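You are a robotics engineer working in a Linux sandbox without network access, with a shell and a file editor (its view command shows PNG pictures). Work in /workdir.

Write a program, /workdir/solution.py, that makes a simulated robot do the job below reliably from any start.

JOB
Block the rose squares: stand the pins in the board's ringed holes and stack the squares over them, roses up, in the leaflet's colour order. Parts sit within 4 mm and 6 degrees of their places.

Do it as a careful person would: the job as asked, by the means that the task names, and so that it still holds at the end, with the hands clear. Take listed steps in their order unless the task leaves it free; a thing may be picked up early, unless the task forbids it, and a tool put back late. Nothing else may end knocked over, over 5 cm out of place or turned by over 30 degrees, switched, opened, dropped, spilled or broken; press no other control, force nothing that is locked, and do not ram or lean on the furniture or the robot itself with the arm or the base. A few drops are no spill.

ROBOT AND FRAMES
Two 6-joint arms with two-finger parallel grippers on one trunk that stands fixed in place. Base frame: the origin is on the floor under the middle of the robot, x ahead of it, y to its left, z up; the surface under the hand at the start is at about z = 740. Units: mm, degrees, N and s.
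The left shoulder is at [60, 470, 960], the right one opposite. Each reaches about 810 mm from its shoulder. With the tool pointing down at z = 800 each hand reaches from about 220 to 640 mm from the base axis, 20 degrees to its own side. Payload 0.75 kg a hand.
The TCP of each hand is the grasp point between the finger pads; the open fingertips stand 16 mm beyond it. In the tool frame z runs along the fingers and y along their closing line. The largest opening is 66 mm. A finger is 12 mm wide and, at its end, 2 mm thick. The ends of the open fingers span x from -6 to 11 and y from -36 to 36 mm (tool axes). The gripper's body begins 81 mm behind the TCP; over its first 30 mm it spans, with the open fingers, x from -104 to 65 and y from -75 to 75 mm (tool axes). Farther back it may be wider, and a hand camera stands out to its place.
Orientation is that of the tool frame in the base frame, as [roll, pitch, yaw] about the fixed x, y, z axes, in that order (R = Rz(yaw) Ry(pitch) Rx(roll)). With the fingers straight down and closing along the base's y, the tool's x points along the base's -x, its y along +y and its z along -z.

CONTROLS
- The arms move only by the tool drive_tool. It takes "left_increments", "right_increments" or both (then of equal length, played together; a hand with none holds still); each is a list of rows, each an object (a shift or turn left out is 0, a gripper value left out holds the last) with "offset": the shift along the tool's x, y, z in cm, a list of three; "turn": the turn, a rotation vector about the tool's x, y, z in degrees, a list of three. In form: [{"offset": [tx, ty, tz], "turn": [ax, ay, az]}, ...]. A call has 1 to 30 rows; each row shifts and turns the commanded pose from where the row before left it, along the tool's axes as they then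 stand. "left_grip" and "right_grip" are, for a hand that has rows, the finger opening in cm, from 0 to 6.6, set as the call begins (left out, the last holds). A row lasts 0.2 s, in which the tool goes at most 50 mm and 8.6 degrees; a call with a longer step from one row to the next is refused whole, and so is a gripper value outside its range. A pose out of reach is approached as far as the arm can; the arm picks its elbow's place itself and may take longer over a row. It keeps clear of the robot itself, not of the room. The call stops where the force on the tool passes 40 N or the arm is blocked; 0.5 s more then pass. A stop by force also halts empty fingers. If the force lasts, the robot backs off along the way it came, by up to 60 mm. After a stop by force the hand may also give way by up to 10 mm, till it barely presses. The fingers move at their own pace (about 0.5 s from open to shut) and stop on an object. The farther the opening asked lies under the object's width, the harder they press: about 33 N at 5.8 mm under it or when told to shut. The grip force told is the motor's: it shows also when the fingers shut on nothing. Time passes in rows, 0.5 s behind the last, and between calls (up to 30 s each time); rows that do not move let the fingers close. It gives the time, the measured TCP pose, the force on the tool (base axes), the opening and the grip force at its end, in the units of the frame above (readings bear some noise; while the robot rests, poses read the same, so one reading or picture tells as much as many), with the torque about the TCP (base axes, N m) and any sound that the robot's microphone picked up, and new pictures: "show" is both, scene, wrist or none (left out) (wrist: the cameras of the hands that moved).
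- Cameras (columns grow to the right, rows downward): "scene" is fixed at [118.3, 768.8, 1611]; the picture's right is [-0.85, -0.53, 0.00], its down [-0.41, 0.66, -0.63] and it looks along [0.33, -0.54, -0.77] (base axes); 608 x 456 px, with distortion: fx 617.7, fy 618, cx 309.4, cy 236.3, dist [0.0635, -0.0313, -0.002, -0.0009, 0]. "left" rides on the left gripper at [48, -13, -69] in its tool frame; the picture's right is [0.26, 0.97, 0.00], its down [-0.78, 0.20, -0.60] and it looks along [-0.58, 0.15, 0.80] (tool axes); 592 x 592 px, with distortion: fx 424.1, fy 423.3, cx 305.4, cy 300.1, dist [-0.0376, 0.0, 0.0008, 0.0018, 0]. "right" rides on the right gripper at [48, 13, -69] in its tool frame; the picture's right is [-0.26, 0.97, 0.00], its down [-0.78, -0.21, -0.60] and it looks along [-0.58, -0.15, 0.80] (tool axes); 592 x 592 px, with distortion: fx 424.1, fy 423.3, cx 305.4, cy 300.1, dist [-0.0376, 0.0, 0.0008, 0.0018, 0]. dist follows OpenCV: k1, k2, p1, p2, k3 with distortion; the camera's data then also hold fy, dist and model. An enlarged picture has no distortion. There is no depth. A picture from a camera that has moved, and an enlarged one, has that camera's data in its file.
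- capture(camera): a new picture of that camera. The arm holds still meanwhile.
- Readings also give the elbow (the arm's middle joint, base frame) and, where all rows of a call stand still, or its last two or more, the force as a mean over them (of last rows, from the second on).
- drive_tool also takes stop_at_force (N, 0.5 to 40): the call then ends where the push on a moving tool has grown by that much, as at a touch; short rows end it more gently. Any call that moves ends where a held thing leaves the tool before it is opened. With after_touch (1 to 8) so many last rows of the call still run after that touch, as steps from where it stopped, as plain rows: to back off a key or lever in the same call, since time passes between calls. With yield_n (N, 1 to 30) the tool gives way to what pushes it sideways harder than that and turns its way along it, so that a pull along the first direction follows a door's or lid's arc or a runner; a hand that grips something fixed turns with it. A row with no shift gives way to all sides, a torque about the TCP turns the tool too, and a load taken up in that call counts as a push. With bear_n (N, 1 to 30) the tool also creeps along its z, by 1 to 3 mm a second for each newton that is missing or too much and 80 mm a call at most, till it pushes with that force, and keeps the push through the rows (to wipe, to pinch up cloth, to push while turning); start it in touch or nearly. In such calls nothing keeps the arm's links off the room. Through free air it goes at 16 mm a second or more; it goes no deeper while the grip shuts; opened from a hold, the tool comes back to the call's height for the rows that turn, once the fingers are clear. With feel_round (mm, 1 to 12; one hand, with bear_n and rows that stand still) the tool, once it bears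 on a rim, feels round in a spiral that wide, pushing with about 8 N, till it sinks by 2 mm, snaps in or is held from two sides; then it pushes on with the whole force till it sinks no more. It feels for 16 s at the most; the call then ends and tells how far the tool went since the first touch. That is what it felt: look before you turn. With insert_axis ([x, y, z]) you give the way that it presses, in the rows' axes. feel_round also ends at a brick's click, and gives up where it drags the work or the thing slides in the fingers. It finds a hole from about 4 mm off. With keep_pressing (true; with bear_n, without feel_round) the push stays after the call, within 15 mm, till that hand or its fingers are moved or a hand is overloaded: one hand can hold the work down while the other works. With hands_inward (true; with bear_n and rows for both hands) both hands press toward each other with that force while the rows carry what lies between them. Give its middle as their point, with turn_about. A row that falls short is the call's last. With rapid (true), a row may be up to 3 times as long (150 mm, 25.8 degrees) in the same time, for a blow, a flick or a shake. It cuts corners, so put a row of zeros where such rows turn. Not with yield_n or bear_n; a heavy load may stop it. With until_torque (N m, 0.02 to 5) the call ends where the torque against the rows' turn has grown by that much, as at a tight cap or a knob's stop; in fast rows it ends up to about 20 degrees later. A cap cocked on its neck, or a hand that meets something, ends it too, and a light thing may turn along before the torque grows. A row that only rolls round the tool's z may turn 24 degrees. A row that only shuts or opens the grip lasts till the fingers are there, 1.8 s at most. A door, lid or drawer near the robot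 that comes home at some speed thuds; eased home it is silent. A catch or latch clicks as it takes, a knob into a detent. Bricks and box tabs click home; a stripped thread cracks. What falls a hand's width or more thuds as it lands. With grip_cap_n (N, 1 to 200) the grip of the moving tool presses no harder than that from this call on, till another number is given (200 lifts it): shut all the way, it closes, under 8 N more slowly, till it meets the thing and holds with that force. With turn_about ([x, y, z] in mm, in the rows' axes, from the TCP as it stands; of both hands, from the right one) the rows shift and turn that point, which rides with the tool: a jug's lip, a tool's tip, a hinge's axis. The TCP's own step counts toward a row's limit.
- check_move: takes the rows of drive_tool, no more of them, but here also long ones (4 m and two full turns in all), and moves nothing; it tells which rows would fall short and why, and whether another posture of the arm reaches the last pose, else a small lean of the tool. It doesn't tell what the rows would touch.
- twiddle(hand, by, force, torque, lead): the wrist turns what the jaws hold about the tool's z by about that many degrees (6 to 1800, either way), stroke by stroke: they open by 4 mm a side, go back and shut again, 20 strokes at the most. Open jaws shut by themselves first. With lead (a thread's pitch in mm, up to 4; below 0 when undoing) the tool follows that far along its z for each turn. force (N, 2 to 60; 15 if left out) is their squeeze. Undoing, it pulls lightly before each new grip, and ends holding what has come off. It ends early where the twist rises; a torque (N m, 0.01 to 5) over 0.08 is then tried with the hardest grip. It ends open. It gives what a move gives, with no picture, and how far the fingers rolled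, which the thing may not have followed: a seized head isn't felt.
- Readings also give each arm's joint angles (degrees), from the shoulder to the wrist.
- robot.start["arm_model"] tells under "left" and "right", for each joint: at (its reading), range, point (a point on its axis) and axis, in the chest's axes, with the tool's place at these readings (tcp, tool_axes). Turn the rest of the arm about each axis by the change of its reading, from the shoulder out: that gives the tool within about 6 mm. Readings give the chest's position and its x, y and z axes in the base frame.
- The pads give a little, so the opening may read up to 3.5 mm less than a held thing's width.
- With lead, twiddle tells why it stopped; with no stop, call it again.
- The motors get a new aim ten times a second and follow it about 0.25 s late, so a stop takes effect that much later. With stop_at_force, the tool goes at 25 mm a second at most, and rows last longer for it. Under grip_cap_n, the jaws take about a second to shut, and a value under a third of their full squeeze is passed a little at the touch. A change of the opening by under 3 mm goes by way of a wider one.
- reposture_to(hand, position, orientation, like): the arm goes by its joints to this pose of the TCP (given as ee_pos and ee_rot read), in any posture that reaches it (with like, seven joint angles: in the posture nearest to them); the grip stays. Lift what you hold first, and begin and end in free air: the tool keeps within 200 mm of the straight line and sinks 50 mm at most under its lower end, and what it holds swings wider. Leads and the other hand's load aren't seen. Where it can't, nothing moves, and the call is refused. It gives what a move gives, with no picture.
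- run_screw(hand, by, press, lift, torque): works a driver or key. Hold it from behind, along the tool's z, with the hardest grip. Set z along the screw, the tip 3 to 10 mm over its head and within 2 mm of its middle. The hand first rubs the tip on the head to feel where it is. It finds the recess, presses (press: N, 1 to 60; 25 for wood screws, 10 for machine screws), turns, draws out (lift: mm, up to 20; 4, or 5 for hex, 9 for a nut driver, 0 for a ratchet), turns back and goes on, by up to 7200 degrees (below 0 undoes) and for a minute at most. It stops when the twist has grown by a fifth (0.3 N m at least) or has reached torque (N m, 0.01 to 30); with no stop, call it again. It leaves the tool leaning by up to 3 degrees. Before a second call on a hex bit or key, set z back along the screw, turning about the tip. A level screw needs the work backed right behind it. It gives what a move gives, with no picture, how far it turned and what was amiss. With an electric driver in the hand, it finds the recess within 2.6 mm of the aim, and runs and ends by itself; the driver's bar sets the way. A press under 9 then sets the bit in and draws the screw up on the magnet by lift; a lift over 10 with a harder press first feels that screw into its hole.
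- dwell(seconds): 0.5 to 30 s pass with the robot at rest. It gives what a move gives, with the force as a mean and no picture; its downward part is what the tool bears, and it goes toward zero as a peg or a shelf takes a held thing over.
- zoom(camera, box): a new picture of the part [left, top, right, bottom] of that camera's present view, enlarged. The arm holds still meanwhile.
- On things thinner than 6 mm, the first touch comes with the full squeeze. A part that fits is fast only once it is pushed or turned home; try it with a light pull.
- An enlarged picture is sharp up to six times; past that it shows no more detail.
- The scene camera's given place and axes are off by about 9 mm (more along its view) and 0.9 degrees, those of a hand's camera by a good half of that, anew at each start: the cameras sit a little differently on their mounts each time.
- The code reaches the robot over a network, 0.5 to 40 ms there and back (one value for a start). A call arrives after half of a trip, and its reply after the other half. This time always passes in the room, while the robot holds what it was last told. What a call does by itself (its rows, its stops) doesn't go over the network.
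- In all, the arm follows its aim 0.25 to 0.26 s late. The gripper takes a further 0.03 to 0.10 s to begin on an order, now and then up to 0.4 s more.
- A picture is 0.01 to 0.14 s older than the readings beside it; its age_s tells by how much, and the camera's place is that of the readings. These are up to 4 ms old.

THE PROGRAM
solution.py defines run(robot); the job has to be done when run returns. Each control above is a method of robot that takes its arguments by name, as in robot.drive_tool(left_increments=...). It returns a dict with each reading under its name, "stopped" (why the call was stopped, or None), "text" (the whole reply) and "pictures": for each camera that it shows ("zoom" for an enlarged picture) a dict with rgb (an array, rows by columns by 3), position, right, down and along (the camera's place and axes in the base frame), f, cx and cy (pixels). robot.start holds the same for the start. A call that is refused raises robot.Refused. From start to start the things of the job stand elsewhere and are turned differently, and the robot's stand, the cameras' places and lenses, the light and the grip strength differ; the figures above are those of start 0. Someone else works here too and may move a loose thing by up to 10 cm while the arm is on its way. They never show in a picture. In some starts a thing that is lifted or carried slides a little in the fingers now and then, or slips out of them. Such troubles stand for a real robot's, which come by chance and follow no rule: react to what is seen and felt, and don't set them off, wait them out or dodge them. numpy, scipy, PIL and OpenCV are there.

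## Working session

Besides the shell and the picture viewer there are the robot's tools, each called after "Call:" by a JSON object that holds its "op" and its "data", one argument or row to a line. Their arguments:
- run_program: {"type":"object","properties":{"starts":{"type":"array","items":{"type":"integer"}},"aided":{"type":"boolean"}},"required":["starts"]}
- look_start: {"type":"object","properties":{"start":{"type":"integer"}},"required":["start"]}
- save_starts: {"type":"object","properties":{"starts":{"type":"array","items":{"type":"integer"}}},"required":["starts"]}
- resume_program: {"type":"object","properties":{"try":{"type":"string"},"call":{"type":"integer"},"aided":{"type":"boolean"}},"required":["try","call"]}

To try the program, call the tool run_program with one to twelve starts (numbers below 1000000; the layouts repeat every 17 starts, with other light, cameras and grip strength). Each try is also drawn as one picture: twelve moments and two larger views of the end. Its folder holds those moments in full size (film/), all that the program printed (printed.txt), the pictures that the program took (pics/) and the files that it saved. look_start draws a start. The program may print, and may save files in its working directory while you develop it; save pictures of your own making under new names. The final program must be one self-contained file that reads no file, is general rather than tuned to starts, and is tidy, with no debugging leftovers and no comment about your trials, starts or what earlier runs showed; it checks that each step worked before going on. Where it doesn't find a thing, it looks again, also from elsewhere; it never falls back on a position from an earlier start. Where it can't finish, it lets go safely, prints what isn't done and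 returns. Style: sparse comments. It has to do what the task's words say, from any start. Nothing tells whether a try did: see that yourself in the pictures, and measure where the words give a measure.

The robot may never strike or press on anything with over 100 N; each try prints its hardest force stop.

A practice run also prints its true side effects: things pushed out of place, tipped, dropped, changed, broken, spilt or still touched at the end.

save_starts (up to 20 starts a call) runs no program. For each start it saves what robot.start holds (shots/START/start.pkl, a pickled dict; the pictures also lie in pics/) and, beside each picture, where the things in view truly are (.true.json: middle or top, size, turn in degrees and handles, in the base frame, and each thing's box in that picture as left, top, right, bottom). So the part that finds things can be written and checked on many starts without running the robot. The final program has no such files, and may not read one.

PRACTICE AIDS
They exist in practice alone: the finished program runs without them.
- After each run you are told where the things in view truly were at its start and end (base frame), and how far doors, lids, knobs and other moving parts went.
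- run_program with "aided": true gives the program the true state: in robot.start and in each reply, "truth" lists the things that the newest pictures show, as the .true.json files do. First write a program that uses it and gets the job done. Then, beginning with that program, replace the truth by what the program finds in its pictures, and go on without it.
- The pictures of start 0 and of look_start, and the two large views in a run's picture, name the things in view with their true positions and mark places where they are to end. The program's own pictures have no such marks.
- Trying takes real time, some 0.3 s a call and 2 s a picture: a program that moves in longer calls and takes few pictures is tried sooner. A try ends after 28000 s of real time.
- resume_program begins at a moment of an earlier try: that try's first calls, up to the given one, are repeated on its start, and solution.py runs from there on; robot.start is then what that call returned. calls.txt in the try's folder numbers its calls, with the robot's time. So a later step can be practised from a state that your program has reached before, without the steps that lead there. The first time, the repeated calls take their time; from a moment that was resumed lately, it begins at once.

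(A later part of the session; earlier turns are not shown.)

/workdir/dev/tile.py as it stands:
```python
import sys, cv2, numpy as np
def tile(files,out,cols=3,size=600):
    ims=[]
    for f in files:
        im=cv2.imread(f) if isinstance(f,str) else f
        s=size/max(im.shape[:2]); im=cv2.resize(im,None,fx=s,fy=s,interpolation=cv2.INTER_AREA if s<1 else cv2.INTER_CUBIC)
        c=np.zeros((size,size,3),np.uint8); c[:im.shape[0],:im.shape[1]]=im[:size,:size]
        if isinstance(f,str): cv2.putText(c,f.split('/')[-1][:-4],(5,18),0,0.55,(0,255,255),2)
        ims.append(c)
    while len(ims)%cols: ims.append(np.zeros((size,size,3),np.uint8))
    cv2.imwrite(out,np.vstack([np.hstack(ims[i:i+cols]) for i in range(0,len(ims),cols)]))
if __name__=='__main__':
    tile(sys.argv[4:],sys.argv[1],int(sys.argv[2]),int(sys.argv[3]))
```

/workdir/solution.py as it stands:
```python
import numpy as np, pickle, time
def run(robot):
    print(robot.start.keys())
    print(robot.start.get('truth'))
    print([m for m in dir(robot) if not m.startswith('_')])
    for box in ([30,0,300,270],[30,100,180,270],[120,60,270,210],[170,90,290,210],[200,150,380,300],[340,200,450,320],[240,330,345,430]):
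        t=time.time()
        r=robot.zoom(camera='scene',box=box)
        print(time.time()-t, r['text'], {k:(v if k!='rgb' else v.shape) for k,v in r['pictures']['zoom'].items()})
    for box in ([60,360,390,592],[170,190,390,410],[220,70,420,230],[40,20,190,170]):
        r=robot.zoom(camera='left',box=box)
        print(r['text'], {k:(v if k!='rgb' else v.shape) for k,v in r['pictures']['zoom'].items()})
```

```bash
cd /workdir; cat > dev/base.py <<'E'
import numpy as np, pickle, time, cv2
from scipy.spatial.transform import Rotation as Rot
def rpy(a): return Rot.from_euler('xyz',a,degrees=True).as_matrix()
def rotv(v): return Rot.from_rotvec(v,degrees=True).as_matrix()
def vec(R): return Rot.from_matrix(R).as_rotvec(degrees=True)
DOWN=np.diag([-1.,1,-1])
def orient(az,tilt,roll=0): return rotv([0,0,az])@rotv([0,-tilt,0])@DOWN@rotv([0,0,roll])
SH={'left':np.array([60,470,960.]),'right':np.array([60,-470,960.])}
def radial(h,p): return np.degrees(np.arctan2(p[1]-SH[h][1],p[0]-SH[h][0]))
LOG=[]
class A:
    def __init__(s,robot,h):
        s.r=robot;s.h=h;s.last=robot.start
        s.p=np.array(robot.start[h+'_ee_pos']);s.R=rpy(robot.start[h+'_ee_rot'])
    def go(s,p=None,R=None,grip=None,step=30,n=1,hold=0,tag='',**kw):
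        p=s.p if p is None else np.array(p,float);R=s.R if R is None else R
        w=vec(s.R.T@R);n=max(n,int(np.ceil(max(np.linalg.norm(p-s.p)/step,np.linalg.norm(w)/7))))
        rows=[];Rc=s.R
        for i in range(n):
            rows.append({'offset':list(Rc.T@(p-s.p)/n/10),'turn':list(w/n)});Rc=Rc@rotv(w/n)
        rows+=[{'offset':[0,0,0]}]*hold
        if grip is not None: kw[s.h+'_grip']=grip/10
        t=time.time()
        for i in range(0,len(rows),30):
            r=s.r.drive_tool(**{s.h+'_increments':rows[i:i+30]},**kw)
        s.p,s.R=p,R;s.last=r
        m=np.array(r[s.h+'_ee_pos']);Rm=rpy(r[s.h+'_ee_rot'])
        print(tag,s.h,'t',r['time_s'],'cmd',p.round(1),'err',(m-p).round(1),vec(Rm@R.T).round(1),'F',r[s.h+'_ft_force'],'q',r[s.h+'_joint angles'],'w',r[s.h+'_gripper_width'],r['stopped'],'%.1fs'%(time.time()-t))
        LOG.append(dict(kind='move',tag=tag,h=s.h,p=p,R=R,r={k:v for k,v in r.items() if k!='pictures'}))
        return r
def snap(robot,cam,box=None,tag=''):
    t=time.time()
    r=robot.capture(camera=cam) if box is None else robot.zoom(camera=cam,box=box)
    pic=r['pictures'][cam if box is None else 'zoom']
    LOG.append(dict(kind='pic',tag=tag,cam=cam,box=box,pic=pic,truth=r.get('truth'),dt=time.time()-t))
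    return pic
def save(): pickle.dump(LOG,open('log.pkl','wb'))
E
cat dev/base.py > solution.py; cat >> solution.py <<'E'
def run(robot):
    L=A(robot,'left');R=A(robot,'right')
    b=[t for t in robot.start['truth'] if 'board' in t['name']][0]
    c=np.array(b['centre'])
    R.go([300,-200,1000],orient(radial('right',[300,-200]),0))
    p=np.array([c[0]-30,c[1]+20,880.])
    r=L.go(p+[0,0,60],orient(radial('left',p),15))
    print(r['text'])
    L.go(p,grip=5)
    snap(robot,'left')
    for i in range(3): L.go(tag='zero')
    for ax in range(3):
        for d in (1,1,1,1,1,1,-1,-1,-1,-1,-1,-1,-1,-1,1,1):
            L.go(L.p+np.eye(3)[ax]*d,tag='ax%d'%ax)
            snap(robot,'left')
    r=robot.capture(camera='left');print(r['text'],r.keys())
    for g in (0,20,36,66):
        L.go(grip=g,n=4);snap(robot,'left',tag='grip%d'%g)
    print(robot.check_move(left_increments=[{'offset':[-20,0,0]}])['text'])
    snap(robot,'scene')
    save()
E
```

```text
(no output)
```

Call:
{"op": "run_program", "data": {
  "starts": [2],
  "aided": true
}}

```text
start 2: the program ran to its end; ended at 50 s after 114 calls; force stops 0; side effects: none; picture: runs/004_start2/film.png
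truly, at the start (base frame, mm): blocking board middle [528.0, 113.0, 752.0], turned -88.0 degrees; blocking pin middle [362.0, 176.0, 789.0], turned -88.0 degrees; blocking pin middle [398.0, 177.0, 789.0], turned -88.0 degrees; blocking pin middle [364.0, 136.0, 789.0], turned -88.0 degrees; blocking pin middle [400.0, 137.0, 789.0], turned -88.0 degrees; large rose square middle [336.0, 302.0, 747.0], turned -105.0 degrees; large rose square middle [519.0, -113.0, 747.0], turned -70.0 degrees; large rose square middle [504.0, 350.0, 747.0], turned -89.0 degrees; large rose square middle [332.0, -147.0, 747.0], turned 38.0 degrees; blocking pin middle [365.0, 96.0, 789.0], turned -88.0 degrees; blocking pin middle [401.0, 97.0, 789.0], turned -88.0 degrees; blocking pin middle [367.0, 56.0, 789.0], turned -88.0 degrees; blocking pin middle [403.0, 57.0, 789.0], turned -88.0 degrees; small rose square middle [400.0, -299.0, 747.0], turned -82.0 degrees; small rose square middle [374.0, 440.0, 747.0], turned -137.0 degrees; small rose square middle [526.0, -273.0, 747.0], turned -55.0 degrees
truly, at the end (base frame, mm): blocking board middle [528.0, 113.0, 752.0], turned -88.0 degrees; blocking pin middle [400.0, 137.0, 789.0], turned -88.0 degrees; large rose square middle [336.0, 302.0, 747.0], turned -105.0 degrees; large rose square middle [519.0, -113.0, 747.0], turned -70.0 degrees; large rose square middle [504.0, 350.0, 747.0], turned -89.0 degrees; large rose square middle [332.0, -147.0, 747.0], turned 38.0 degrees; blocking pin middle [401.0, 97.0, 789.0], turned -88.0 degrees; blocking pin middle [403.0, 57.0, 789.0], turned -88.0 degrees; small rose square middle [400.0, -299.0, 747.0], turned -82.0 degrees; small rose square middle [526.0, -273.0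, 747.0], turned -55.0 degrees; pin block middle [384.0, 117.0, 752.0], turned -88.0 degrees; leaflet middle [781.0, 44.0, 873.0], turned -90.0 degrees; mobile spiral middle [369.0, -382.0, 754.0], turned -90.0 degrees; mobile spiral middle [549.0, -382.0, 754.0], turned -90.0 degrees; mobile spiral middle [549.0, -448.0, 754.0], turned -90.0 degrees
ne 0.5s
ax2 left t 35.3 cmd [498. 133. 886.] err [-1.8  0.  -8.2] [ 0.5  0.9 -0.1] F [-3.9, 2.8, -4.2] q [37.6, 34.8, 0.0, 74.8, 0.1, 56.4, 0.0] w 5.2 None 0.5s
ax2 left t 36.0 cmd [498. 133. 885.] err [-1.7  0.1 -7.1] [ 0.5  0.8 -0.1] F [-1.9, 1.6, -1.9] q [37.6, 34.8, 0.0, 74.8, 0.1, 56.4, 0.0] w 5.2 None 0.5s
ax2 left t 36.8 cmd [498. 133. 884.] err [-1.6  0.  -6. ] [ 0.5  0.8 -0.1] F [0.1, -0.1, -1.1] q [37.6, 34.8, 0.0, 74.8, 0.1, 56.4, 0.0] w 5.2 None 0.4s
ax2 left t 37.5 cmd [498. 133. 883.] err [-1.6  0.  -4.8] [ 0.5  0.8 -0.1] F [0.1, -0.5, 0.1] q [37.6, 34.8, 0.0, 74.7, 0.1, 56.4, 0.0] w 5.2 None 0.6s
ax2 left t 38.3 cmd [498. 133. 882.] err [-1.3 -0.2 -3.7] [ 0.4  0.7 -0.1] F [1.3, -1.0, 0.9] q [37.6, 34.8, 0.0, 74.7, 0.1, 56.3, 0.0] w 5.2 None 0.6s
ax2 left t 39.0 cmd [498. 133. 881.] err [-1.  -0.4 -2.7] [ 0.4  0.6 -0.1] F [-0.1, -0.8, 0.4] q [37.6, 34.8, 0.0, 74.7, 0.1, 56.2, 0.0] w 5.2 None 0.5s
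ax2 left t 39.8 cmd [498. 133. 880.] err [-0.7 -0.6 -1.5] [ 0.3  0.5 -0.1] F [-1.3, 1.2, 0.2] q [37.6, 34.8, 0.0, 74.7, 0.1, 56.1, 0.0] w 5.2 None 0.6s
ax2 left t 40.5 cmd [498. 133. 879.] err [-0.1 -1.  -0.4] [ 0.2  0.4 -0.1] F [2.7, -2.2, 2.1] q [37.6, 34.8, 0.0, 74.7, 0.1, 55.9, 0.0] w 5.2 None 0.5s
ax2 left t 41.3 cmd [498. 133. 878.] err [ 0.  -1.   0.6] [ 0.1  0.3 -0.1] F [1.2, -0.4, 3.0] q [37.6, 34.8, 0.0, 74.8, 0.1, 55.8, 0.0] w 5.2 None 0.6s
ax2 left t 42.0 cmd [498. 133. 879.] err [ 0.  -1.  -0.5] [ 0.1  0.3 -0.1] F [1.1, -0.2, 1.8] q [37.6, 34.8, 0.0, 74.8, 0.1, 55.8, 0.0] w 5.2 None 0.5s
ax2 left t 42.8 cmd [498. 133. 880.] err [ 0.  -1.  -1.6] [ 0.2  0.4 -0.1] F [3.3, -2.7, 1.5] q [37.6, 34.8, 0.0, 74.8, 0.1, 55.8, 0.0] w 5.2 None 0.5s
taken dict_keys(['stopped', 'text', 'taken', 'truth', 'pictures'])
 left t 44.4 cmd [498. 133. 880.] err [-0.2 -0.9 -1.8] [ 0.2  0.4 -0.1] F [5.7, -4.1, 1.4] q [37.6, 34.8, 0.0, 74.8, 0.1, 55.8, 0.0] w 0.0 None 1.2s
 left t 46.3 cmd [498. 133. 880.] err [-0.2 -0.9 -1.8] [ 0.2  0.4 -0.1] F [-1.5, 1.1, -0.1] q [37.6, 34.8, 0.0, 74.8, 0.1, 55.8, 0.0] w 19.9 None 1.3s
 left t 47.9 cmd [498. 133. 880.] err [-0.1 -0.9 -1.8] [ 0.2  0.4 -0.1] F [-2.0, 0.3, 0.2] q [37.6, 34.8, 0.0, 74.8, 0.1, 55.8, 0.0] w 35.9 None 0.9s
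 left t 49.4 cmd [498. 133. 880.] err [-0.2 -0.8 -1.9] [ 0.2  0.4 -0.1] F [5.0, -4.6, 1.4] q [37.6, 34.8, 0.0, 74.9, 0.1, 55.8, 0.0] w 65.9 None 0.9s
left hand would fall short: row 1 (row 1: the arm is stretched; short by 110.0 mm and 0.0 degrees; no clear posture reaches the last pose from here)
```

```bash
cd /workdir; d=$(ls -d runs/* | tail -1); ls $d; cut -c1-230 $d/printed.txt
```

```text
calls.txt
film
film.png
log.pkl
pics
printed.txt
solution.py
 right t 2.0 cmd [ 300. -200. 1000.] err [-0.5  3.3 -5.5] [-0.6  0.7 -0.3] F [9.0, 11.6, 2.7] q [48.7, 2.6, 0.0, 99.4, 0.1, 78.9, 0.5] w 65.9 None 1.1s
 left t 3.7 cmd [498. 133. 940.] err [-3.7  2.4  3.7] [0.4 0.3 0.1] F [-14.5, 11.0, -2.3] q [37.7, 30.4, 0.0, 69.6, -0.2, 65.6, 0.2] w 65.9 None 1.2s
time_s: 3.7
left_ee_pos: [494.3, 135.4, 943.7]
left_ee_rot: [179.9, 14.5, 142.5]
left_ft_force: [-14.5, 11.0, -2.3]
left_ft_torque: [0.3, 0.19, -0.01]
left_gripper_width: 65.9
left_gripper_force: 0.1
left_joint angles: [37.7, 30.4, 0.0, 69.6, -0.2, 65.6, 0.2]
left_elbow: [221.2, 346.1, 1189.0]
right_ee_pos: [299.6, -197.6, 994.3]
right_ee_rot: [179.9, -0.8, -131.8]
right_ft_force: [9.1, 10.5, 2.4]
right_ft_torque: [-0.22, 0.29, -0.05]
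right_gripper_width: 65.9
right_gripper_force: 0.0
right_joint angles: [48.6, 2.5, 0.0, 99.7, 0.1, 78.7, 0.3]
right_elbow: [107.9, -415.9, 1256.9]
left joints allow a turn about the tool's z of: [170.0, -170.0]
chest position: [0.1, -0.0, 959.9]
chest axes: [[1.0, 0.0, 0.0], [0.0, 1.0, 0.0], [0.0, 0.0, 1.0]]
 left t 4.6 cmd [498. 133. 880.] err [ 1.7 -1.4  8.2] [-0.3 -0.5  0. ] F [2.9, -2.2, 5.5] q [37.6, 33.9, 0.0, 74.6, -0.2, 56.0, 0.1] w 5.2 None 0.7s
zero left t 5.4 cmd [498. 133. 880.] err [ 1.6 -1.2  7.4] [-0.3 -0.5  0. ] F [1.4, -1.1, 4.9] q [37.6, 33.9, 0.0, 74.7, -0.2, 55.8, 0.1] w 5.2 None 0.5s
zero left t 6.1 cmd [498. 133. 880.] err [ 1.4 -1.2  6.9] [-0.2 -0.5  0. ] F [-0.1, 0.7, 3.7] q [37.6, 34.0, 0.0, 74.7, -0.1, 55.8, 0.1] w 5.2 None 1.1s
zero left t 6.8 cmd [498. 133. 880.] err [ 1.3 -1.3  6.5] [-0.2 -0.5  0. ] F [0.1, 0.9, 4.1] q [37.7, 34.0, 0.0, 74.7, -0.1, 55.8, 0.1] w 5.2 None 0.5s
ax0 left t 7.5 cmd [499. 133. 880.] err [ 0.2 -1.4  6. ] [-0.2 -0.4  0. ] F [-3.8, 2.3, 3.5] q [37.7, 34.1, 0.0, 74.7, -0.1, 55.8, 0.1] w 5.2 None 0.5s
ax0 left t 8.3 cmd [500. 133. 880.] err [-1.  -1.4  4.2] [-0.1 -0.3  0. ] F [-10.0, 7.9, 0.7] q [37.7, 34.3, 0.0, 74.7, -0.1, 55.8, 0.1] w 5.2 None 0.5s
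ax0 left t 9.1 cmd [501. 133. 880.] err [-1.4 -1.3  3.6] [-0.1 -0.1 -0. ] F [-15.7, 11.2, -0.9] q [37.6, 34.5, 0.0, 74.4, 0.0, 56.0, -0.1] w 5.2 None 0.4s
ax0 left t 9.8 cmd [502. 133. 880.] err [-1.9 -1.6  3.9] [-0.1 -0.1 -0. ] F [-16.4, 10.8, -0.3] q [37.6, 34.6, 0.0, 74.2, 0.0, 56.2, -0.1] w 5.2 None 0.5s
ax0 left t 10.6 cmd [503. 133. 880.] err [-1.4 -1.7  3. ] [-0.1 -0.1 -0. ] F [-16.5, 11.7, -0.8] q [37.5, 34.9, 0.0, 73.8, 0.0, 56.3, -0.2] w 5.2 None 0.5s
ax0 left t 11.3 cmd [504. 133. 880.] err [-1.4 -0.9  3.2] [-0.1 -0.1 -0. ] F [-14.5, 10.3, -1.2] q [37.3, 34.9, 0.0, 73.6, 0.0, 56.3, -0.3] w 5.2 None 0.5s
ax0 left t 12.0 cmd [503. 133. 880.] err [ 0.1 -1.1  3.6] [-0.1 -0.1 -0. ] F [-12.9, 10.4, -0.7] q [37.3, 35.0, 0.0, 73.5, 0.1, 56.4, -0.4] w 5.2 None 0.5s
ax0 left t 12.8 cmd [502. 133. 880.] err [ 1.  -1.   3.5] [-0.1 -0.1 -0. ] F [0.4, -0.4, 2.7] q [37.3, 35.0, 0.0, 73.5, 0.1, 56.4, -0.4] w 5.2 None 0.5s
ax0 left t 13.5 cmd [501. 133. 880.] err [ 1.4 -0.7  2.6] [-0.  0. -0.] F [6.7, -5.5, 4.0] q [37.3, 35.0, 0.0, 73.7, 0.1, 56.4, -0.4] w 5.2 None 0.5s
ax0 left t 14.3 cmd [500. 133. 880.] err [1.7 0.  1.4] [ 0.1  0.2 -0. ] F [7.5, -5.4, 4.1] q [37.3, 35.0, 0.0, 73.9, 0.1, 56.3, -0.3] w 5.2 None 0.5s
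ax0 left t 15.0 cmd [499. 133. 880.] err [ 1.9  0.4 -0.2] [ 0.2  0.2 -0. ] F [8.6, -6.7, 2.8] q [37.3, 35.0, 0.0, 74.2, 0.1, 56.1, -0.3] w 5.2 None 0.5s
ax0 left t 15.8 cmd [498. 133. 880.] err [ 1.4  1.1 -2.6] [ 0.3  0.4 -0. ] F [9.9, -6.4, 2.5] q [37.4, 35.0, 0.0, 74.7, 0.1, 55.9, -0.3] w 5.2 None 0.4s
ax0 left t 16.5 cmd [497. 133. 880.] err [ 1.4  0.3 -2.9] [ 0.4  0.5 -0. ] F [10.4, -7.4, 1.8] q [37.5, 34.9, 0.0, 74.8, 0.1, 55.9, -0.2] w 5.2 None 0.5s
ax0 left t 17.3 cmd [496. 133. 880.] err [ 1.1  0.  -4.1] [ 0.4  0.6 -0.1] F [11.4, -7.8, 2.0] q [37.6, 34.9, 0.0, 75.0, 0.1, 55.8, -0.1] w 5.2 None 0.5s
ax0 left t 18.0 cmd [497. 133. 880.] err [ 0.1 -0.1 -4.1] [ 0.4  0.6 -0.1] F [2.5, -1.8, -0.1] q [37.6, 34.9, 0.0, 75.0, 0.1, 55.8, 0.0] w 5.2 None 0.5s
ax0 left t 18.8 cmd [498. 133. 880.] err [-0.9 -0.1 -4.1] [ 0.4  0.6 -0.1] F [3.7, -0.5, 0.3] q [37.6, 34.9, 0.0, 75.0, 0.1, 55.8, 0.0] w 5.2 None 0.5s
ax1 left t 19.5 cmd [498. 134. 880.] err [-1.  -1.1 -4.1] [ 0.4  0.6 -0.1] F [4.4, -2.4, -0.7] q [37.6, 34.9, 0.0, 75.0, 0.1, 55.8, 0.0] w 5.2 None 0.5s
ax1 left t 20.3 cmd [498. 135. 880.] err [-1.4 -1.1 -5.1] [ 0.5  0.6 -0. ] F [10.4, -10.3, 0.1] q [37.6, 34.9, 0.0, 75.2, 0.1, 55.8, -0.1] w 5.2 None 0.6s
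ax1 left t 21.0 cmd [498. 136. 880.] err [-1.2 -1.5 -5.3] [ 0.5  0.7 -0. ] F [10.5, -8.5, 0.4] q [37.5, 34.9, 0.0, 75.2, 0.1, 55.8, -0.2] w 5.2 None 0.5s
ax1 left t 21.8 cmd [498. 137. 880.] err [-0.7 -1.7 -5. ] [ 0.5  0.7 -0. ] F [11.6, -9.3, 0.4] q [37.4, 34.9, 0.0, 75.3, 0.1, 55.8, -0.3] w 5.2 None 0.5s
ax1 left t 22.5 cmd [498. 138. 880.] err [-1.5 -1.2 -7.3] [ 0.7  0.9 -0. ] F [12.6, -9.5, -0.1] q [37.3, 34.9, 0.0, 75.7, 0.1, 55.5, -0.4] w 5.2 None 0.5s
ax1 left t 23.3 cmd [498. 139. 880.] err [-1.  -1.  -8.2] [ 0.7  0.9 -0. ] F [12.7, -11.1, -0.8] q [37.2, 34.9, 0.0, 75.9, 0.1, 55.4, -0.5] w 5.2 None 0.5s
ax1 left t 24.0 cmd [498. 138. 880.] err [-1.   0.1 -8.2] [ 0.7  0.9 -0. ] F [11.4, -9.3, -0.1] q [37.2, 34.8, 0.0, 75.9, 0.1, 55.4, -0.5] w 5.2 None 0.5s
ax1 left t 24.8 cmd [498. 137. 880.] err [-1.   1.1 -8.1] [ 0.7  0.9 -0. ] F [3.0, -0.4, -1.7] q [37.2, 34.8, 0.0, 75.9, 0.1, 55.4, -0.5] w 5.2 None 0.5s
ax1 left t 25.5 cmd [498. 136. 880.] err [-1.7  1.4 -7.8] [ 0.7  0.9 -0. ] F [-1.1, 1.9, -2.5] q [37.3, 34.8, 0.0, 75.9, 0.1, 55.4, -0.4] w 5.2 None 0.6s
ax1 left t 26.3 cmd [498. 135. 880.] err [-1.6  2.2 -7.5] [ 0.7  0.9 -0. ] F [-6.9, 5.8, -4.2] q [37.3, 34.8, 0.0, 75.9, 0.1, 55.4, -0.4] w 5.2 None 0.5s
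ax1 left t 27.0 cmd [498. 134. 880.] err [-1.4  2.1 -6.4] [ 0.5  0.7 -0. ] F [-7.9, 7.5, -4.7] q [37.4, 34.8, 0.0, 75.7, 0.1, 55.5, -0.3] w 5.2 None 0.5s
ax1 left t 27.8 cmd [498. 133. 880.] err [-1.3  1.7 -5. ] [ 0.4  0.7 -0.1] F [-10.0, 8.1, -3.1] q [37.5, 34.8, 0.0, 75.4, 0.1, 55.6, -0.2] w 5.2 None 0.6s
ax1 left t 28.5 cmd [498. 132. 880.] err [-1.2  2.6 -4.7] [ 0.4  0.7 -0.1] F [-8.5, 6.5, -3.4] q [37.5, 34.8, 0.0, 75.3, 0.1, 55.6, -0.2] w 5.2 None 0.5s
ax1 left t 29.3 cmd [498. 131. 880.] err [-0.5  1.9 -2.8] [ 0.2  0.5 -0.1] F [-10.2, 9.4, -3.2] q [37.6, 34.8, 0.0, 75.0, 0.1, 55.8, -0.1] w 5.2 None 0.7s
ax1 left t 30.0 cmd [498. 132. 880.] err [-0.7  0.6 -2.7] [ 0.3  0.5 -0.1] F [-9.7, 7.4, -2.7] q [37.6, 34.8, 0.0, 74.9, 0.1, 55.8, 0.0] w 5.2 None 0.5s
ax1 left t 30.8 cmd [498. 133. 880.] err [-0.7 -0.5 -2.6] [ 0.2  0.5 -0.1] F [1.4, -1.1, 1.7] q [37.6, 34.8, 0.0, 74.9, 0.1, 55.8, 0.0] w 5.2 None 0.5s
ax2 left t 31.5 cmd [498. 133. 881.] err [-0.6 -0.5 -3.6] [ 0.2  0.5 -0.1] F [-2.3, 1.8, -1.6] q [37.6, 34.8, 0.0, 74.9, 0.1, 55.8, 0.0] w 5.2 None 0.5s
ax2 left t 32.3 cmd [498. 133. 882.] err [-0.6 -0.5 -4.5] [ 0.2  0.5 -0.1] F [-0.4, 1.6, -1.8] q [37.6, 34.8, 0.0, 74.9, 0.1, 55.8, 0.0] w 5.2 None 0.5s
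ax2 left t 33.0 cmd [498. 133. 883.] err [-1.4 -0.3 -5.6] [ 0.4  0.7 -0.1] F [-4.8, 3.6, -2.5] q [37.6, 34.8, 0.0, 74.9, 0.1, 56.1, 0.0] w 5.2 None 0.5s
ax2 left t 33.8 cmd [498. 133. 884.] err [-1.4 -0.3 -6.4] [ 0.4  0.7 -0.1] F [-4.9, 3.0, -3.5] q [37.6, 34.8, 0.0, 74.8, 0.1, 56.1, 0.0] w 5.2 None 0.6s
ax2 left t 34.5 cmd [498. 133. 885.] err [-1.7 -0.1 -7.3] [ 0.5  0.8 -0.1] F [-6.9, 5.2, -3.8] q [37.6, 34.8, 0.0, 74.8, 0.1, 56.3, 0.0] w 5.2 None 0.5s
ax2 left t 35.3 cmd [498. 133. 886.] err [-1.8  0.  -8.2] [ 0.5  0.9 -0.1] F [-3.9, 2.8, -4.2] q [37.6, 34.8, 0.0, 74.8, 0.1, 56.4, 0.0] w 5.2 None 0.5s
ax2 left t 36.0 cmd [498. 133. 885.] err [-1.7  0.1 -7.1] [ 0.5  0.8 -0.1] F [-1.9, 1.6, -1.9] q [37.6, 34.8, 0.0, 74.8, 0.1, 56.4, 0.0] w 5.2 None 0.5s
ax2 left t 36.8 cmd [498. 133. 884.] err [-1.6  0.  -6. ] [ 0.5  0.8 -0.1] F [0.1, -0.1, -1.1] q [37.6, 34.8, 0.0, 74.8, 0.1, 56.4, 0.0] w 5.2 None 0.4s
ax2 left t 37.5 cmd [498. 133. 883.] err [-1.6  0.  -4.8] [ 0.5  0.8 -0.1] F [0.1, -0.5, 0.1] q [37.6, 34.8, 0.0, 74.7, 0.1, 56.4, 0.0] w 5.2 None 0.6s
ax2 left t 38.3 cmd [498. 133. 882.] err [-1.3 -0.2 -3.7] [ 0.4  0.7 -0.1] F [1.3, -1.0, 0.9] q [37.6, 34.8, 0.0, 74.7, 0.1, 56.3, 0.0] w 5.2 None 0.6s
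ax2 left t 39.0 cmd [498. 133. 881.] err [-1.  -0.4 -2.7] [ 0.4  0.6 -0.1] F [-0.1, -0.8, 0.4] q [37.6, 34.8, 0.0, 74.7, 0.1, 56.2, 0.0] w 5.2 None 0.5s
ax2 left t 39.8 cmd [498. 133. 880.] err [-0.7 -0.6 -1.5] [ 0.3  0.5 -0.1] F [-1.3, 1.2, 0.2] q [37.6, 34.8, 0.0, 74.7, 0.1, 56.1, 0.0] w 5.2 None 0.6s
ax2 left t 40.5 cmd [498. 133. 879.] err [-0.1 -1.  -0.4] [ 0.2  0.4 -0.1] F [2.7, -2.2, 2.1] q [37.6, 34.8, 0.0, 74.7, 0.1, 55.9, 0.0] w 5.2 None 0.5s
ax2 left t 41.3 cmd [498. 133. 878.] err [ 0.  -1.   0.6] [ 0.1  0.3 -0.1] F [1.2, -0.4, 3.0] q [37.6, 34.8, 0.0, 74.8, 0.1, 55.8, 0.0] w 5.2 None 0.6s
ax2 left t 42.0 cmd [498. 133. 879.] err [ 0.  -1.  -0.5] [ 0.1  0.3 -0.1] F [1.1, -0.2, 1.8] q [37.6, 34.8, 0.0, 74.8, 0.1, 55.8, 0.0] w 5.2 None 0.5s
ax2 left t 42.8 cmd [498. 133. 880.] err [ 0.  -1.  -1.6] [ 0.2  0.4 -0.1] F [3.3, -2.7, 1.5] q [37.6, 34.8, 0.0, 74.8, 0.1, 55.8, 0.0] w 5.2 None 0.5s
taken dict_keys(['stopped', 'text', 'taken', 'truth', 'pictures'])
 left t 44.4 cmd [498. 133. 880.] err [-0.2 -0.9 -1.8] [ 0.2  0.4 -0.1] F [5.7, -4.1, 1.4] q [37.6, 34.8, 0.0, 74.8, 0.1, 55.8, 0.0] w 0.0 None 1.2s
 left t 46.3 cmd [498. 133. 880.] err [-0.2 -0.9 -1.8] [ 0.2  0.4 -0.1] F [-1.5, 1.1, -0.1] q [37.6, 34.8, 0.0, 74.8, 0.1, 55.8, 0.0] w 19.9 None 1.3s
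 left t 47.9 cmd [498. 133. 880.] err [-0.1 -0.9 -1.8] [ 0.2  0.4 -0.1] F [-2.0, 0.3, 0.2] q [37.6, 34.8, 0.0, 74.8, 0.1, 55.8, 0.0] w 35.9 None 0.9s
 left t 49.4 cmd [498. 133. 880.] err [-0.2 -0.8 -1.9] [ 0.2  0.4 -0.1] F [5.0, -4.6, 1.4] q [37.6, 34.8, 0.0, 74.9, 0.1, 55.8, 0.0] w 65.9 None 0.9s
left hand would fall short: row 1 (row 1: the arm is stretched; short by 110.0 mm and 0.0 degrees; no clear posture reaches the last pose from here)
```

```bash
cd /workdir; d=runs/004_start2; ls $d/pics/*.png | tail -7; python3 dev/tile.py dev/t.png 3 592 $(ls $d/pics/*.png | tail -6)
```

```text
runs/004_start2/pics/111_left.png
runs/004_start2/pics/112_left.png
runs/004_start2/pics/114_left.png
runs/004_start2/pics/116_left.png
runs/004_start2/pics/119_left.png
runs/004_start2/pics/121_left.png
runs/004_start2/pics/123_scene.png
```

View /workdir/dev/t.png

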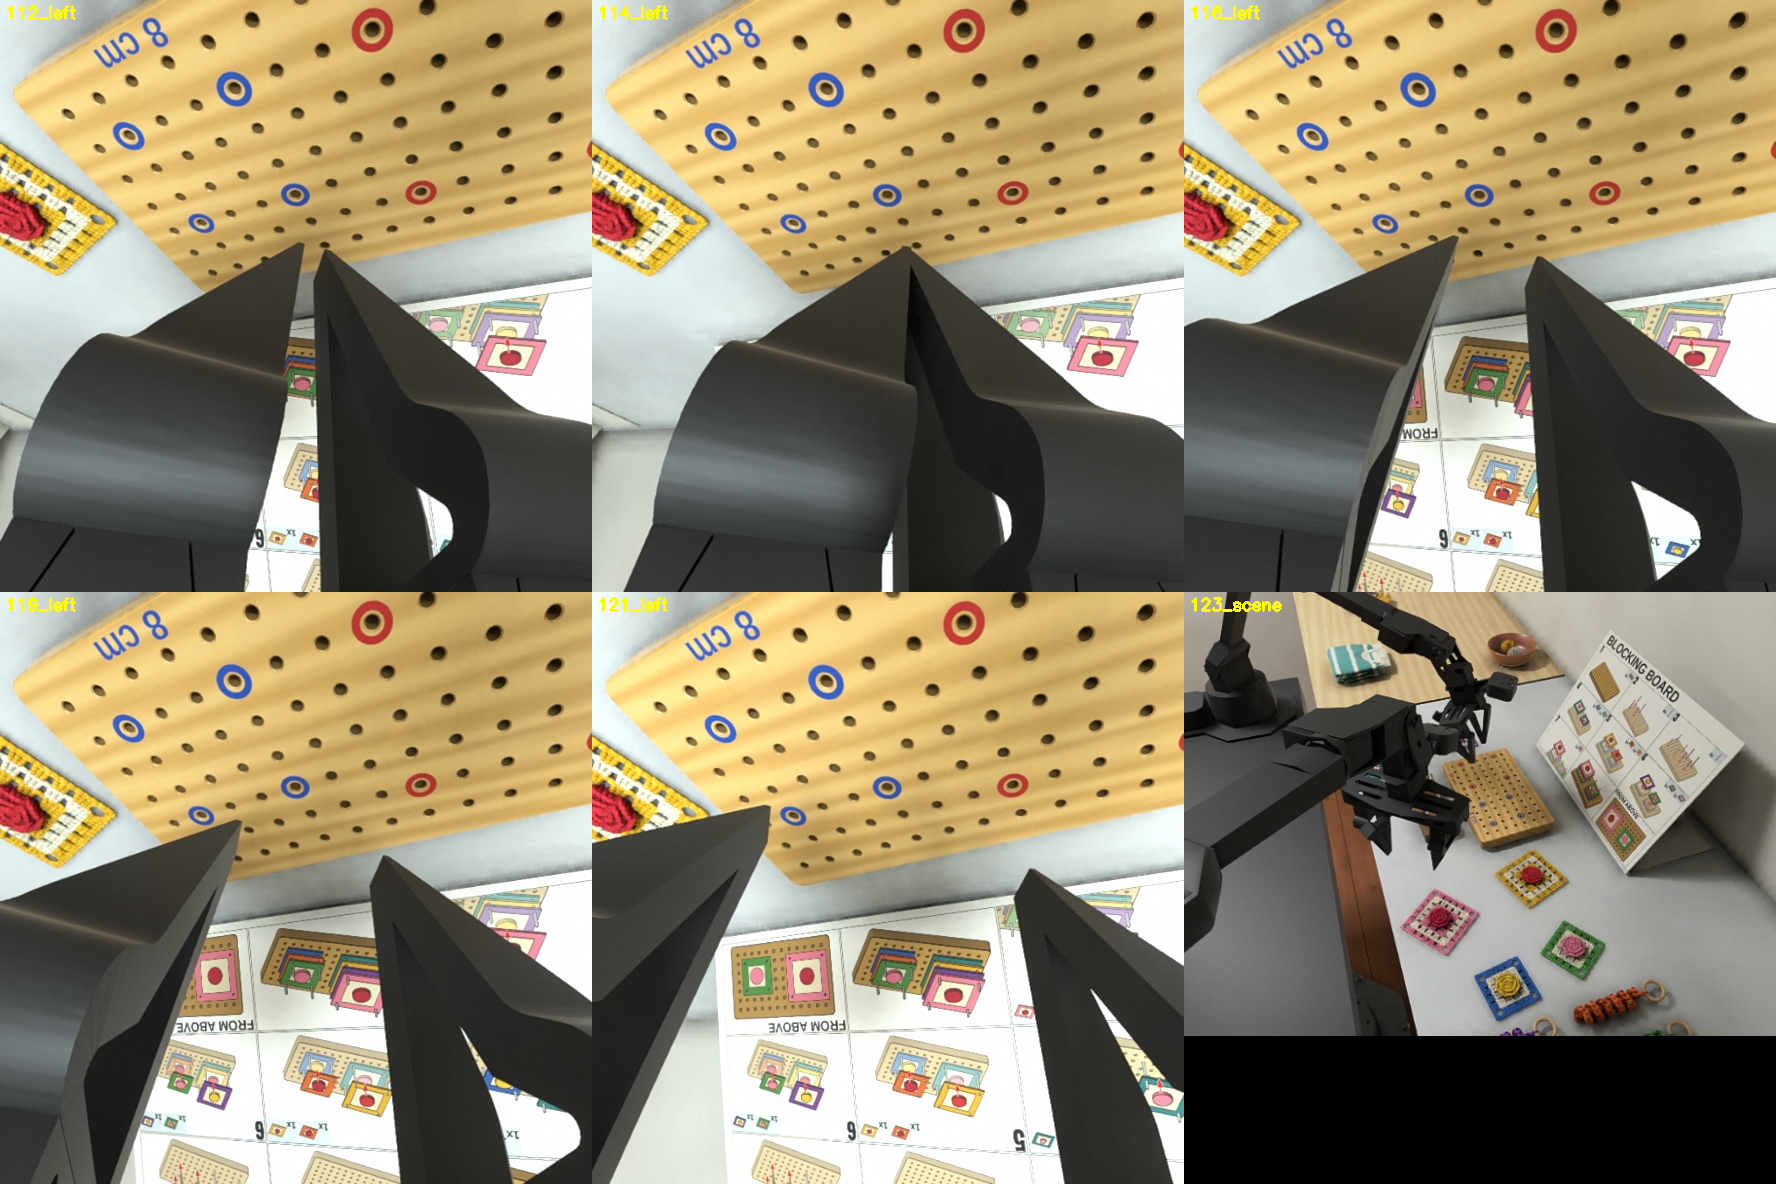

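```bash
cd /workdir; cat > dev/kin.py <<'E'
import numpy as np
from scipy.spatial.transform import Rotation as Rot
def rpy(a): return Rot.from_euler('xyz',a,degrees=True).as_matrix()
def vec(R): return Rot.from_matrix(R).as_rotvec(degrees=True)
def rotv(v):
    v=np.radians(np.asarray(v,float));t=np.sqrt(v@v)
    if t<1e-12: return np.eye(3)
    x,y,z=v/t;K=np.array([[0,-z,y],[z,0,-x],[-y,x,0]])
    return np.eye(3)+np.sin(t)*K+(1-np.cos(t))*K@K
def pose(R,p):
    T=np.eye(4);T[:3,:3]=R;T[:3,3]=p;return T
J6=[0,1,3,4,5,6]
class Kin:
    def __init__(s,h):
        s.sg=-1 if h=='left' else 1
        s.sh=np.array([60,-470*s.sg,960.])
    def fk(s,q,jac=False):
        R=np.eye(3);p=s.sh.copy();ax=[];pt=[]
        for a,l,x in zip(([0,0,s.sg],[0,1,0],[0,1,0],[0,0,s.sg],[0,1,0],[0,0,s.sg]),([0,0,0],[60,0,300],[0,0,200],[0,0,100],[0,0,104.7],[0,0,95.0]),q):
            ax.append(R@a);pt.append(p)
            R=R@rotv(np.array(a)*x);p=p+R@l
        T=pose(R,p)
        if not jac: return T
        ax=np.array(ax);return T,np.vstack([np.cross(ax,p-np.array(pt)).T*np.pi/180,ax.T])
    def ik(s,T,q,it=20,lam=1e-3):
        q=np.array(q,float)
        for i in range(it):
            F,J=s.fk(q,True);e=np.r_[T[:3,3]-F[:3,3],vec(T[:3,:3]@F[:3,:3].T)]
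            d=np.linalg.solve(J.T@J+lam*np.eye(6),J.T@e);q+=d*min(1,15/max(abs(d).max(),1e-9))
            if abs(d).max()<1e-4: break
        return q
E
cat > dev/a1.py <<'E'
import pickle,sys; sys.path.insert(0,'dev')
from kin import *
np.set_printoptions(precision=2,suppress=True,linewidth=200)
for s in range(4):
  d=pickle.load(open(f'shots/{s}/start.pkl','rb'))
  for h in('left','right'):
    K=Kin(h);q=np.array(d['arm_model'][h]['at'])[J6];T=K.fk(q)
    print(h,T[:3,3]-d[h+'_ee_pos'],vec(T[:3,:3]@rpy(d[h+'_ee_rot']).T),d[h+'_ee_rot'], T[:3,3]-d['arm_model'][h]['tcp'])
L=pickle.load(open('runs/004_start2/log.pkl','rb'))
K=Kin('left');qp=None
for e in L:
    if e['kind']=='move' and e['h']=='left':
        r=e['r'];q=np.array(r['left_joint angles'])[J6]
        qm=K.ik(pose(rpy(r['left_ee_rot']),r['left_ee_pos']),q);qc=K.ik(pose(e['R'],e['p']),q)
        if qp is not None and e['tag'] in('ax0','zero'): print(e['tag'],'lead',qc-qm,'moved',qm-qp)
        qp=qm
E
python3 dev/a1.py
```

```text
left [ 0.09 -0.32 -0.09] [-0.02  0.08 -0.08] [179.3, -0.3, 180.0] [  0.19  -0.42 960.01]
right [ 0.07  0.38 -0.18] [-0.02  0.02  0.01] [-179.3, -0.3, -179.9] [  0.07   0.38 959.92]
left [ 0.63 -0.07  0.04] [ 0.01  0.   -0.01] [179.8, -0.7, 179.9] [  0.43  -0.07 959.94]
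right [-0.01  0.38 -0.19] [ 0.04 -0.01  0.01] [-179.2, -0.5, -179.8] [  0.09   0.38 959.91]
left [ 0.35 -0.4   0.07] [-0.04  0.06 -0.09] [179.5, -0.5, 180.0] [  0.25  -0.2  959.97]
right [ 0.12  0.38 -0.23] [0.   0.03 0.03] [-179.6, -0.3, -179.8] [  0.12   0.38 959.97]
left [ 0.29 -0.57  0.01] [ 0.03  0.03 -0.05] [179.4, -0.3, -180.0] [  0.09  -0.37 959.91]
right [ 0.24  0.23 -0.17] [0.   0.04 0.03] [-179.4, -0.4, -179.9] [  0.14   0.33 959.83]
zero lead [-0.03  0.47  0.55  0.12 -0.42 -0.08] moved [-0.01  0.01  0.14  0.   -0.15 -0.01]
zero lead [-0.05  0.41  0.58  0.13 -0.49 -0.09] moved [ 0.01  0.06 -0.03 -0.    0.07  0.02]
zero lead [-0.06  0.39  0.54  0.13 -0.42 -0.11] moved [ 0.02  0.02  0.04 -0.01 -0.06  0.02]
ax0 lead [-0.15  0.45  0.34  0.16 -0.39 -0.21] moved [ 0.02  0.09 -0.08 -0.    0.09  0.02]
ax0 lead [-0.23  0.46 -0.02  0.19 -0.14 -0.31] moved [ 0.01  0.15  0.08 -0.   -0.13  0.02]
ax0 lead [-0.21  0.37  0.05  0.06 -0.32 -0.21] moved [-0.09  0.24 -0.35  0.15  0.3  -0.17]
ax0 lead [-0.27  0.43 -0.    0.08 -0.33 -0.28] moved [-0.01  0.09 -0.23  0.    0.13 -0.01]
ax0 lead [-0.25  0.28  0.09  0.07 -0.27 -0.25] moved [-0.09  0.31 -0.37  0.03  0.06 -0.11]
ax0 lead [-0.17  0.39 -0.07  0.05 -0.22 -0.17] moved [-0.14  0.05 -0.13  0.04  0.08 -0.16]
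ax0 lead [-0.09  0.16  0.43  0.02 -0.49 -0.07] moved [-0.02  0.08 -0.22  0.    0.14 -0.02]
ax0 lead [-0.02  0.02  0.65 -0.   -0.57  0.01] moved [-0.   -0.02  0.06  0.   -0.04 -0.  ]
ax0 lead [ 0.04 -0.13  0.75 -0.02 -0.62  0.07] moved [ 0.01 -0.01  0.18 -0.   -0.07  0.02]
ax0 lead [ 0.12 -0.29  0.84 -0.04 -0.75  0.16] moved [-0.01  0.01  0.19  0.    0.   -0.02]
ax0 lead [ 0.17 -0.44  0.8  -0.06 -0.66  0.22] moved [ 0.02 -0.    0.31 -0.01 -0.21  0.02]
ax0 lead [ 0.2  -0.57  0.58 -0.07 -0.51  0.26] moved [ 0.04 -0.03  0.51 -0.01 -0.27  0.05]
ax0 lead [ 0.13 -0.75  0.84 -0.05 -0.7   0.17] moved [ 0.14  0.02  0.01 -0.04  0.07  0.16]
ax0 lead [ 0.12 -0.88  0.85 -0.17 -0.67  0.23] moved [ 0.08 -0.02  0.26  0.1  -0.14  0.02]
ax0 lead [ 0.04 -0.74  0.6  -0.14 -0.57  0.14] moved [ 0.01  0.01 -0.02 -0.    0.01  0.01]
ax0 lead [-0.03 -0.58  0.33 -0.12 -0.45  0.06] moved [0. 0. 0. 0. 0. 0.]
```

```bash
cd /workdir; cat dev/base.py dev/kin.py > solution.py; cat >> solution.py <<'E'
def run(robot):
    rng=np.random.default_rng(1)
    L=A(robot,'left');R=A(robot,'right')
    b=[t for t in robot.start['truth'] if 'board' in t['name']][0]
    c=np.array(b['centre'])
    def repo(a,p,Rm):
        r=robot.reposture_to(hand=a.h,position=list(map(float,p)),orientation=list(Rot.from_matrix(Rm).as_euler('xyz',degrees=True)))
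        a.p,a.R=np.array(p,float),Rm
        print('repo',r[a.h+'_ee_pos'],r[a.h+'_ee_rot'],r[a.h+'_joint angles'],r['time_s'])
    repo(R,[300,-200,1000],orient(radial('right',[300,-200]),0))
    p=np.array([c[0]-30,c[1]+20,940.])
    repo(L,p,orient(radial('left',p),15))
    L.go(p-[0,0,60],grip=66)
    snap(robot,'left');snap(robot,'left',[200,0,400,200]);snap(robot,'left',[180,40,290,150])
    for i in range(26):
        p=np.array([c[0]+rng.uniform(-90,50),c[1]+rng.uniform(-70,110),rng.uniform(860,930)])
        r=np.hypot(*(p-SH['left'])[:2]);t0=max(0,np.degrees(np.arcsin(np.clip((r-575)/200,-1,1))))
        t=t0+rng.uniform(0,12)
        u=(p-SH['left'])*[1,1,0]/r
        L.go(p,orient(radial('left',p),t,rng.uniform(-50,50) if t<20 else rng.uniform(-10,10)),hold=2,tag='big')
        snap(robot,'left',tag='big')
    L.go([c[0]-30,c[1]+20,880.],orient(radial('left',[c[0]-30,c[1]+20]),25))
    for i in range(12):
        p=np.array([rng.uniform(330,420),rng.uniform(-80,20),rng.uniform(900,1000)])
        R.go(p,orient(radial('right',p)+rng.uniform(-10,5),rng.uniform(15,30),rng.uniform(-20,20)),hold=2,tag='big')
        snap(robot,'right',tag='big')
    R.go([380,-40,900],orient(radial('right',[380,-40]),35),hold=2)
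    snap(robot,'right',tag='obs')
    save()
E
```

```text
(no output)
```

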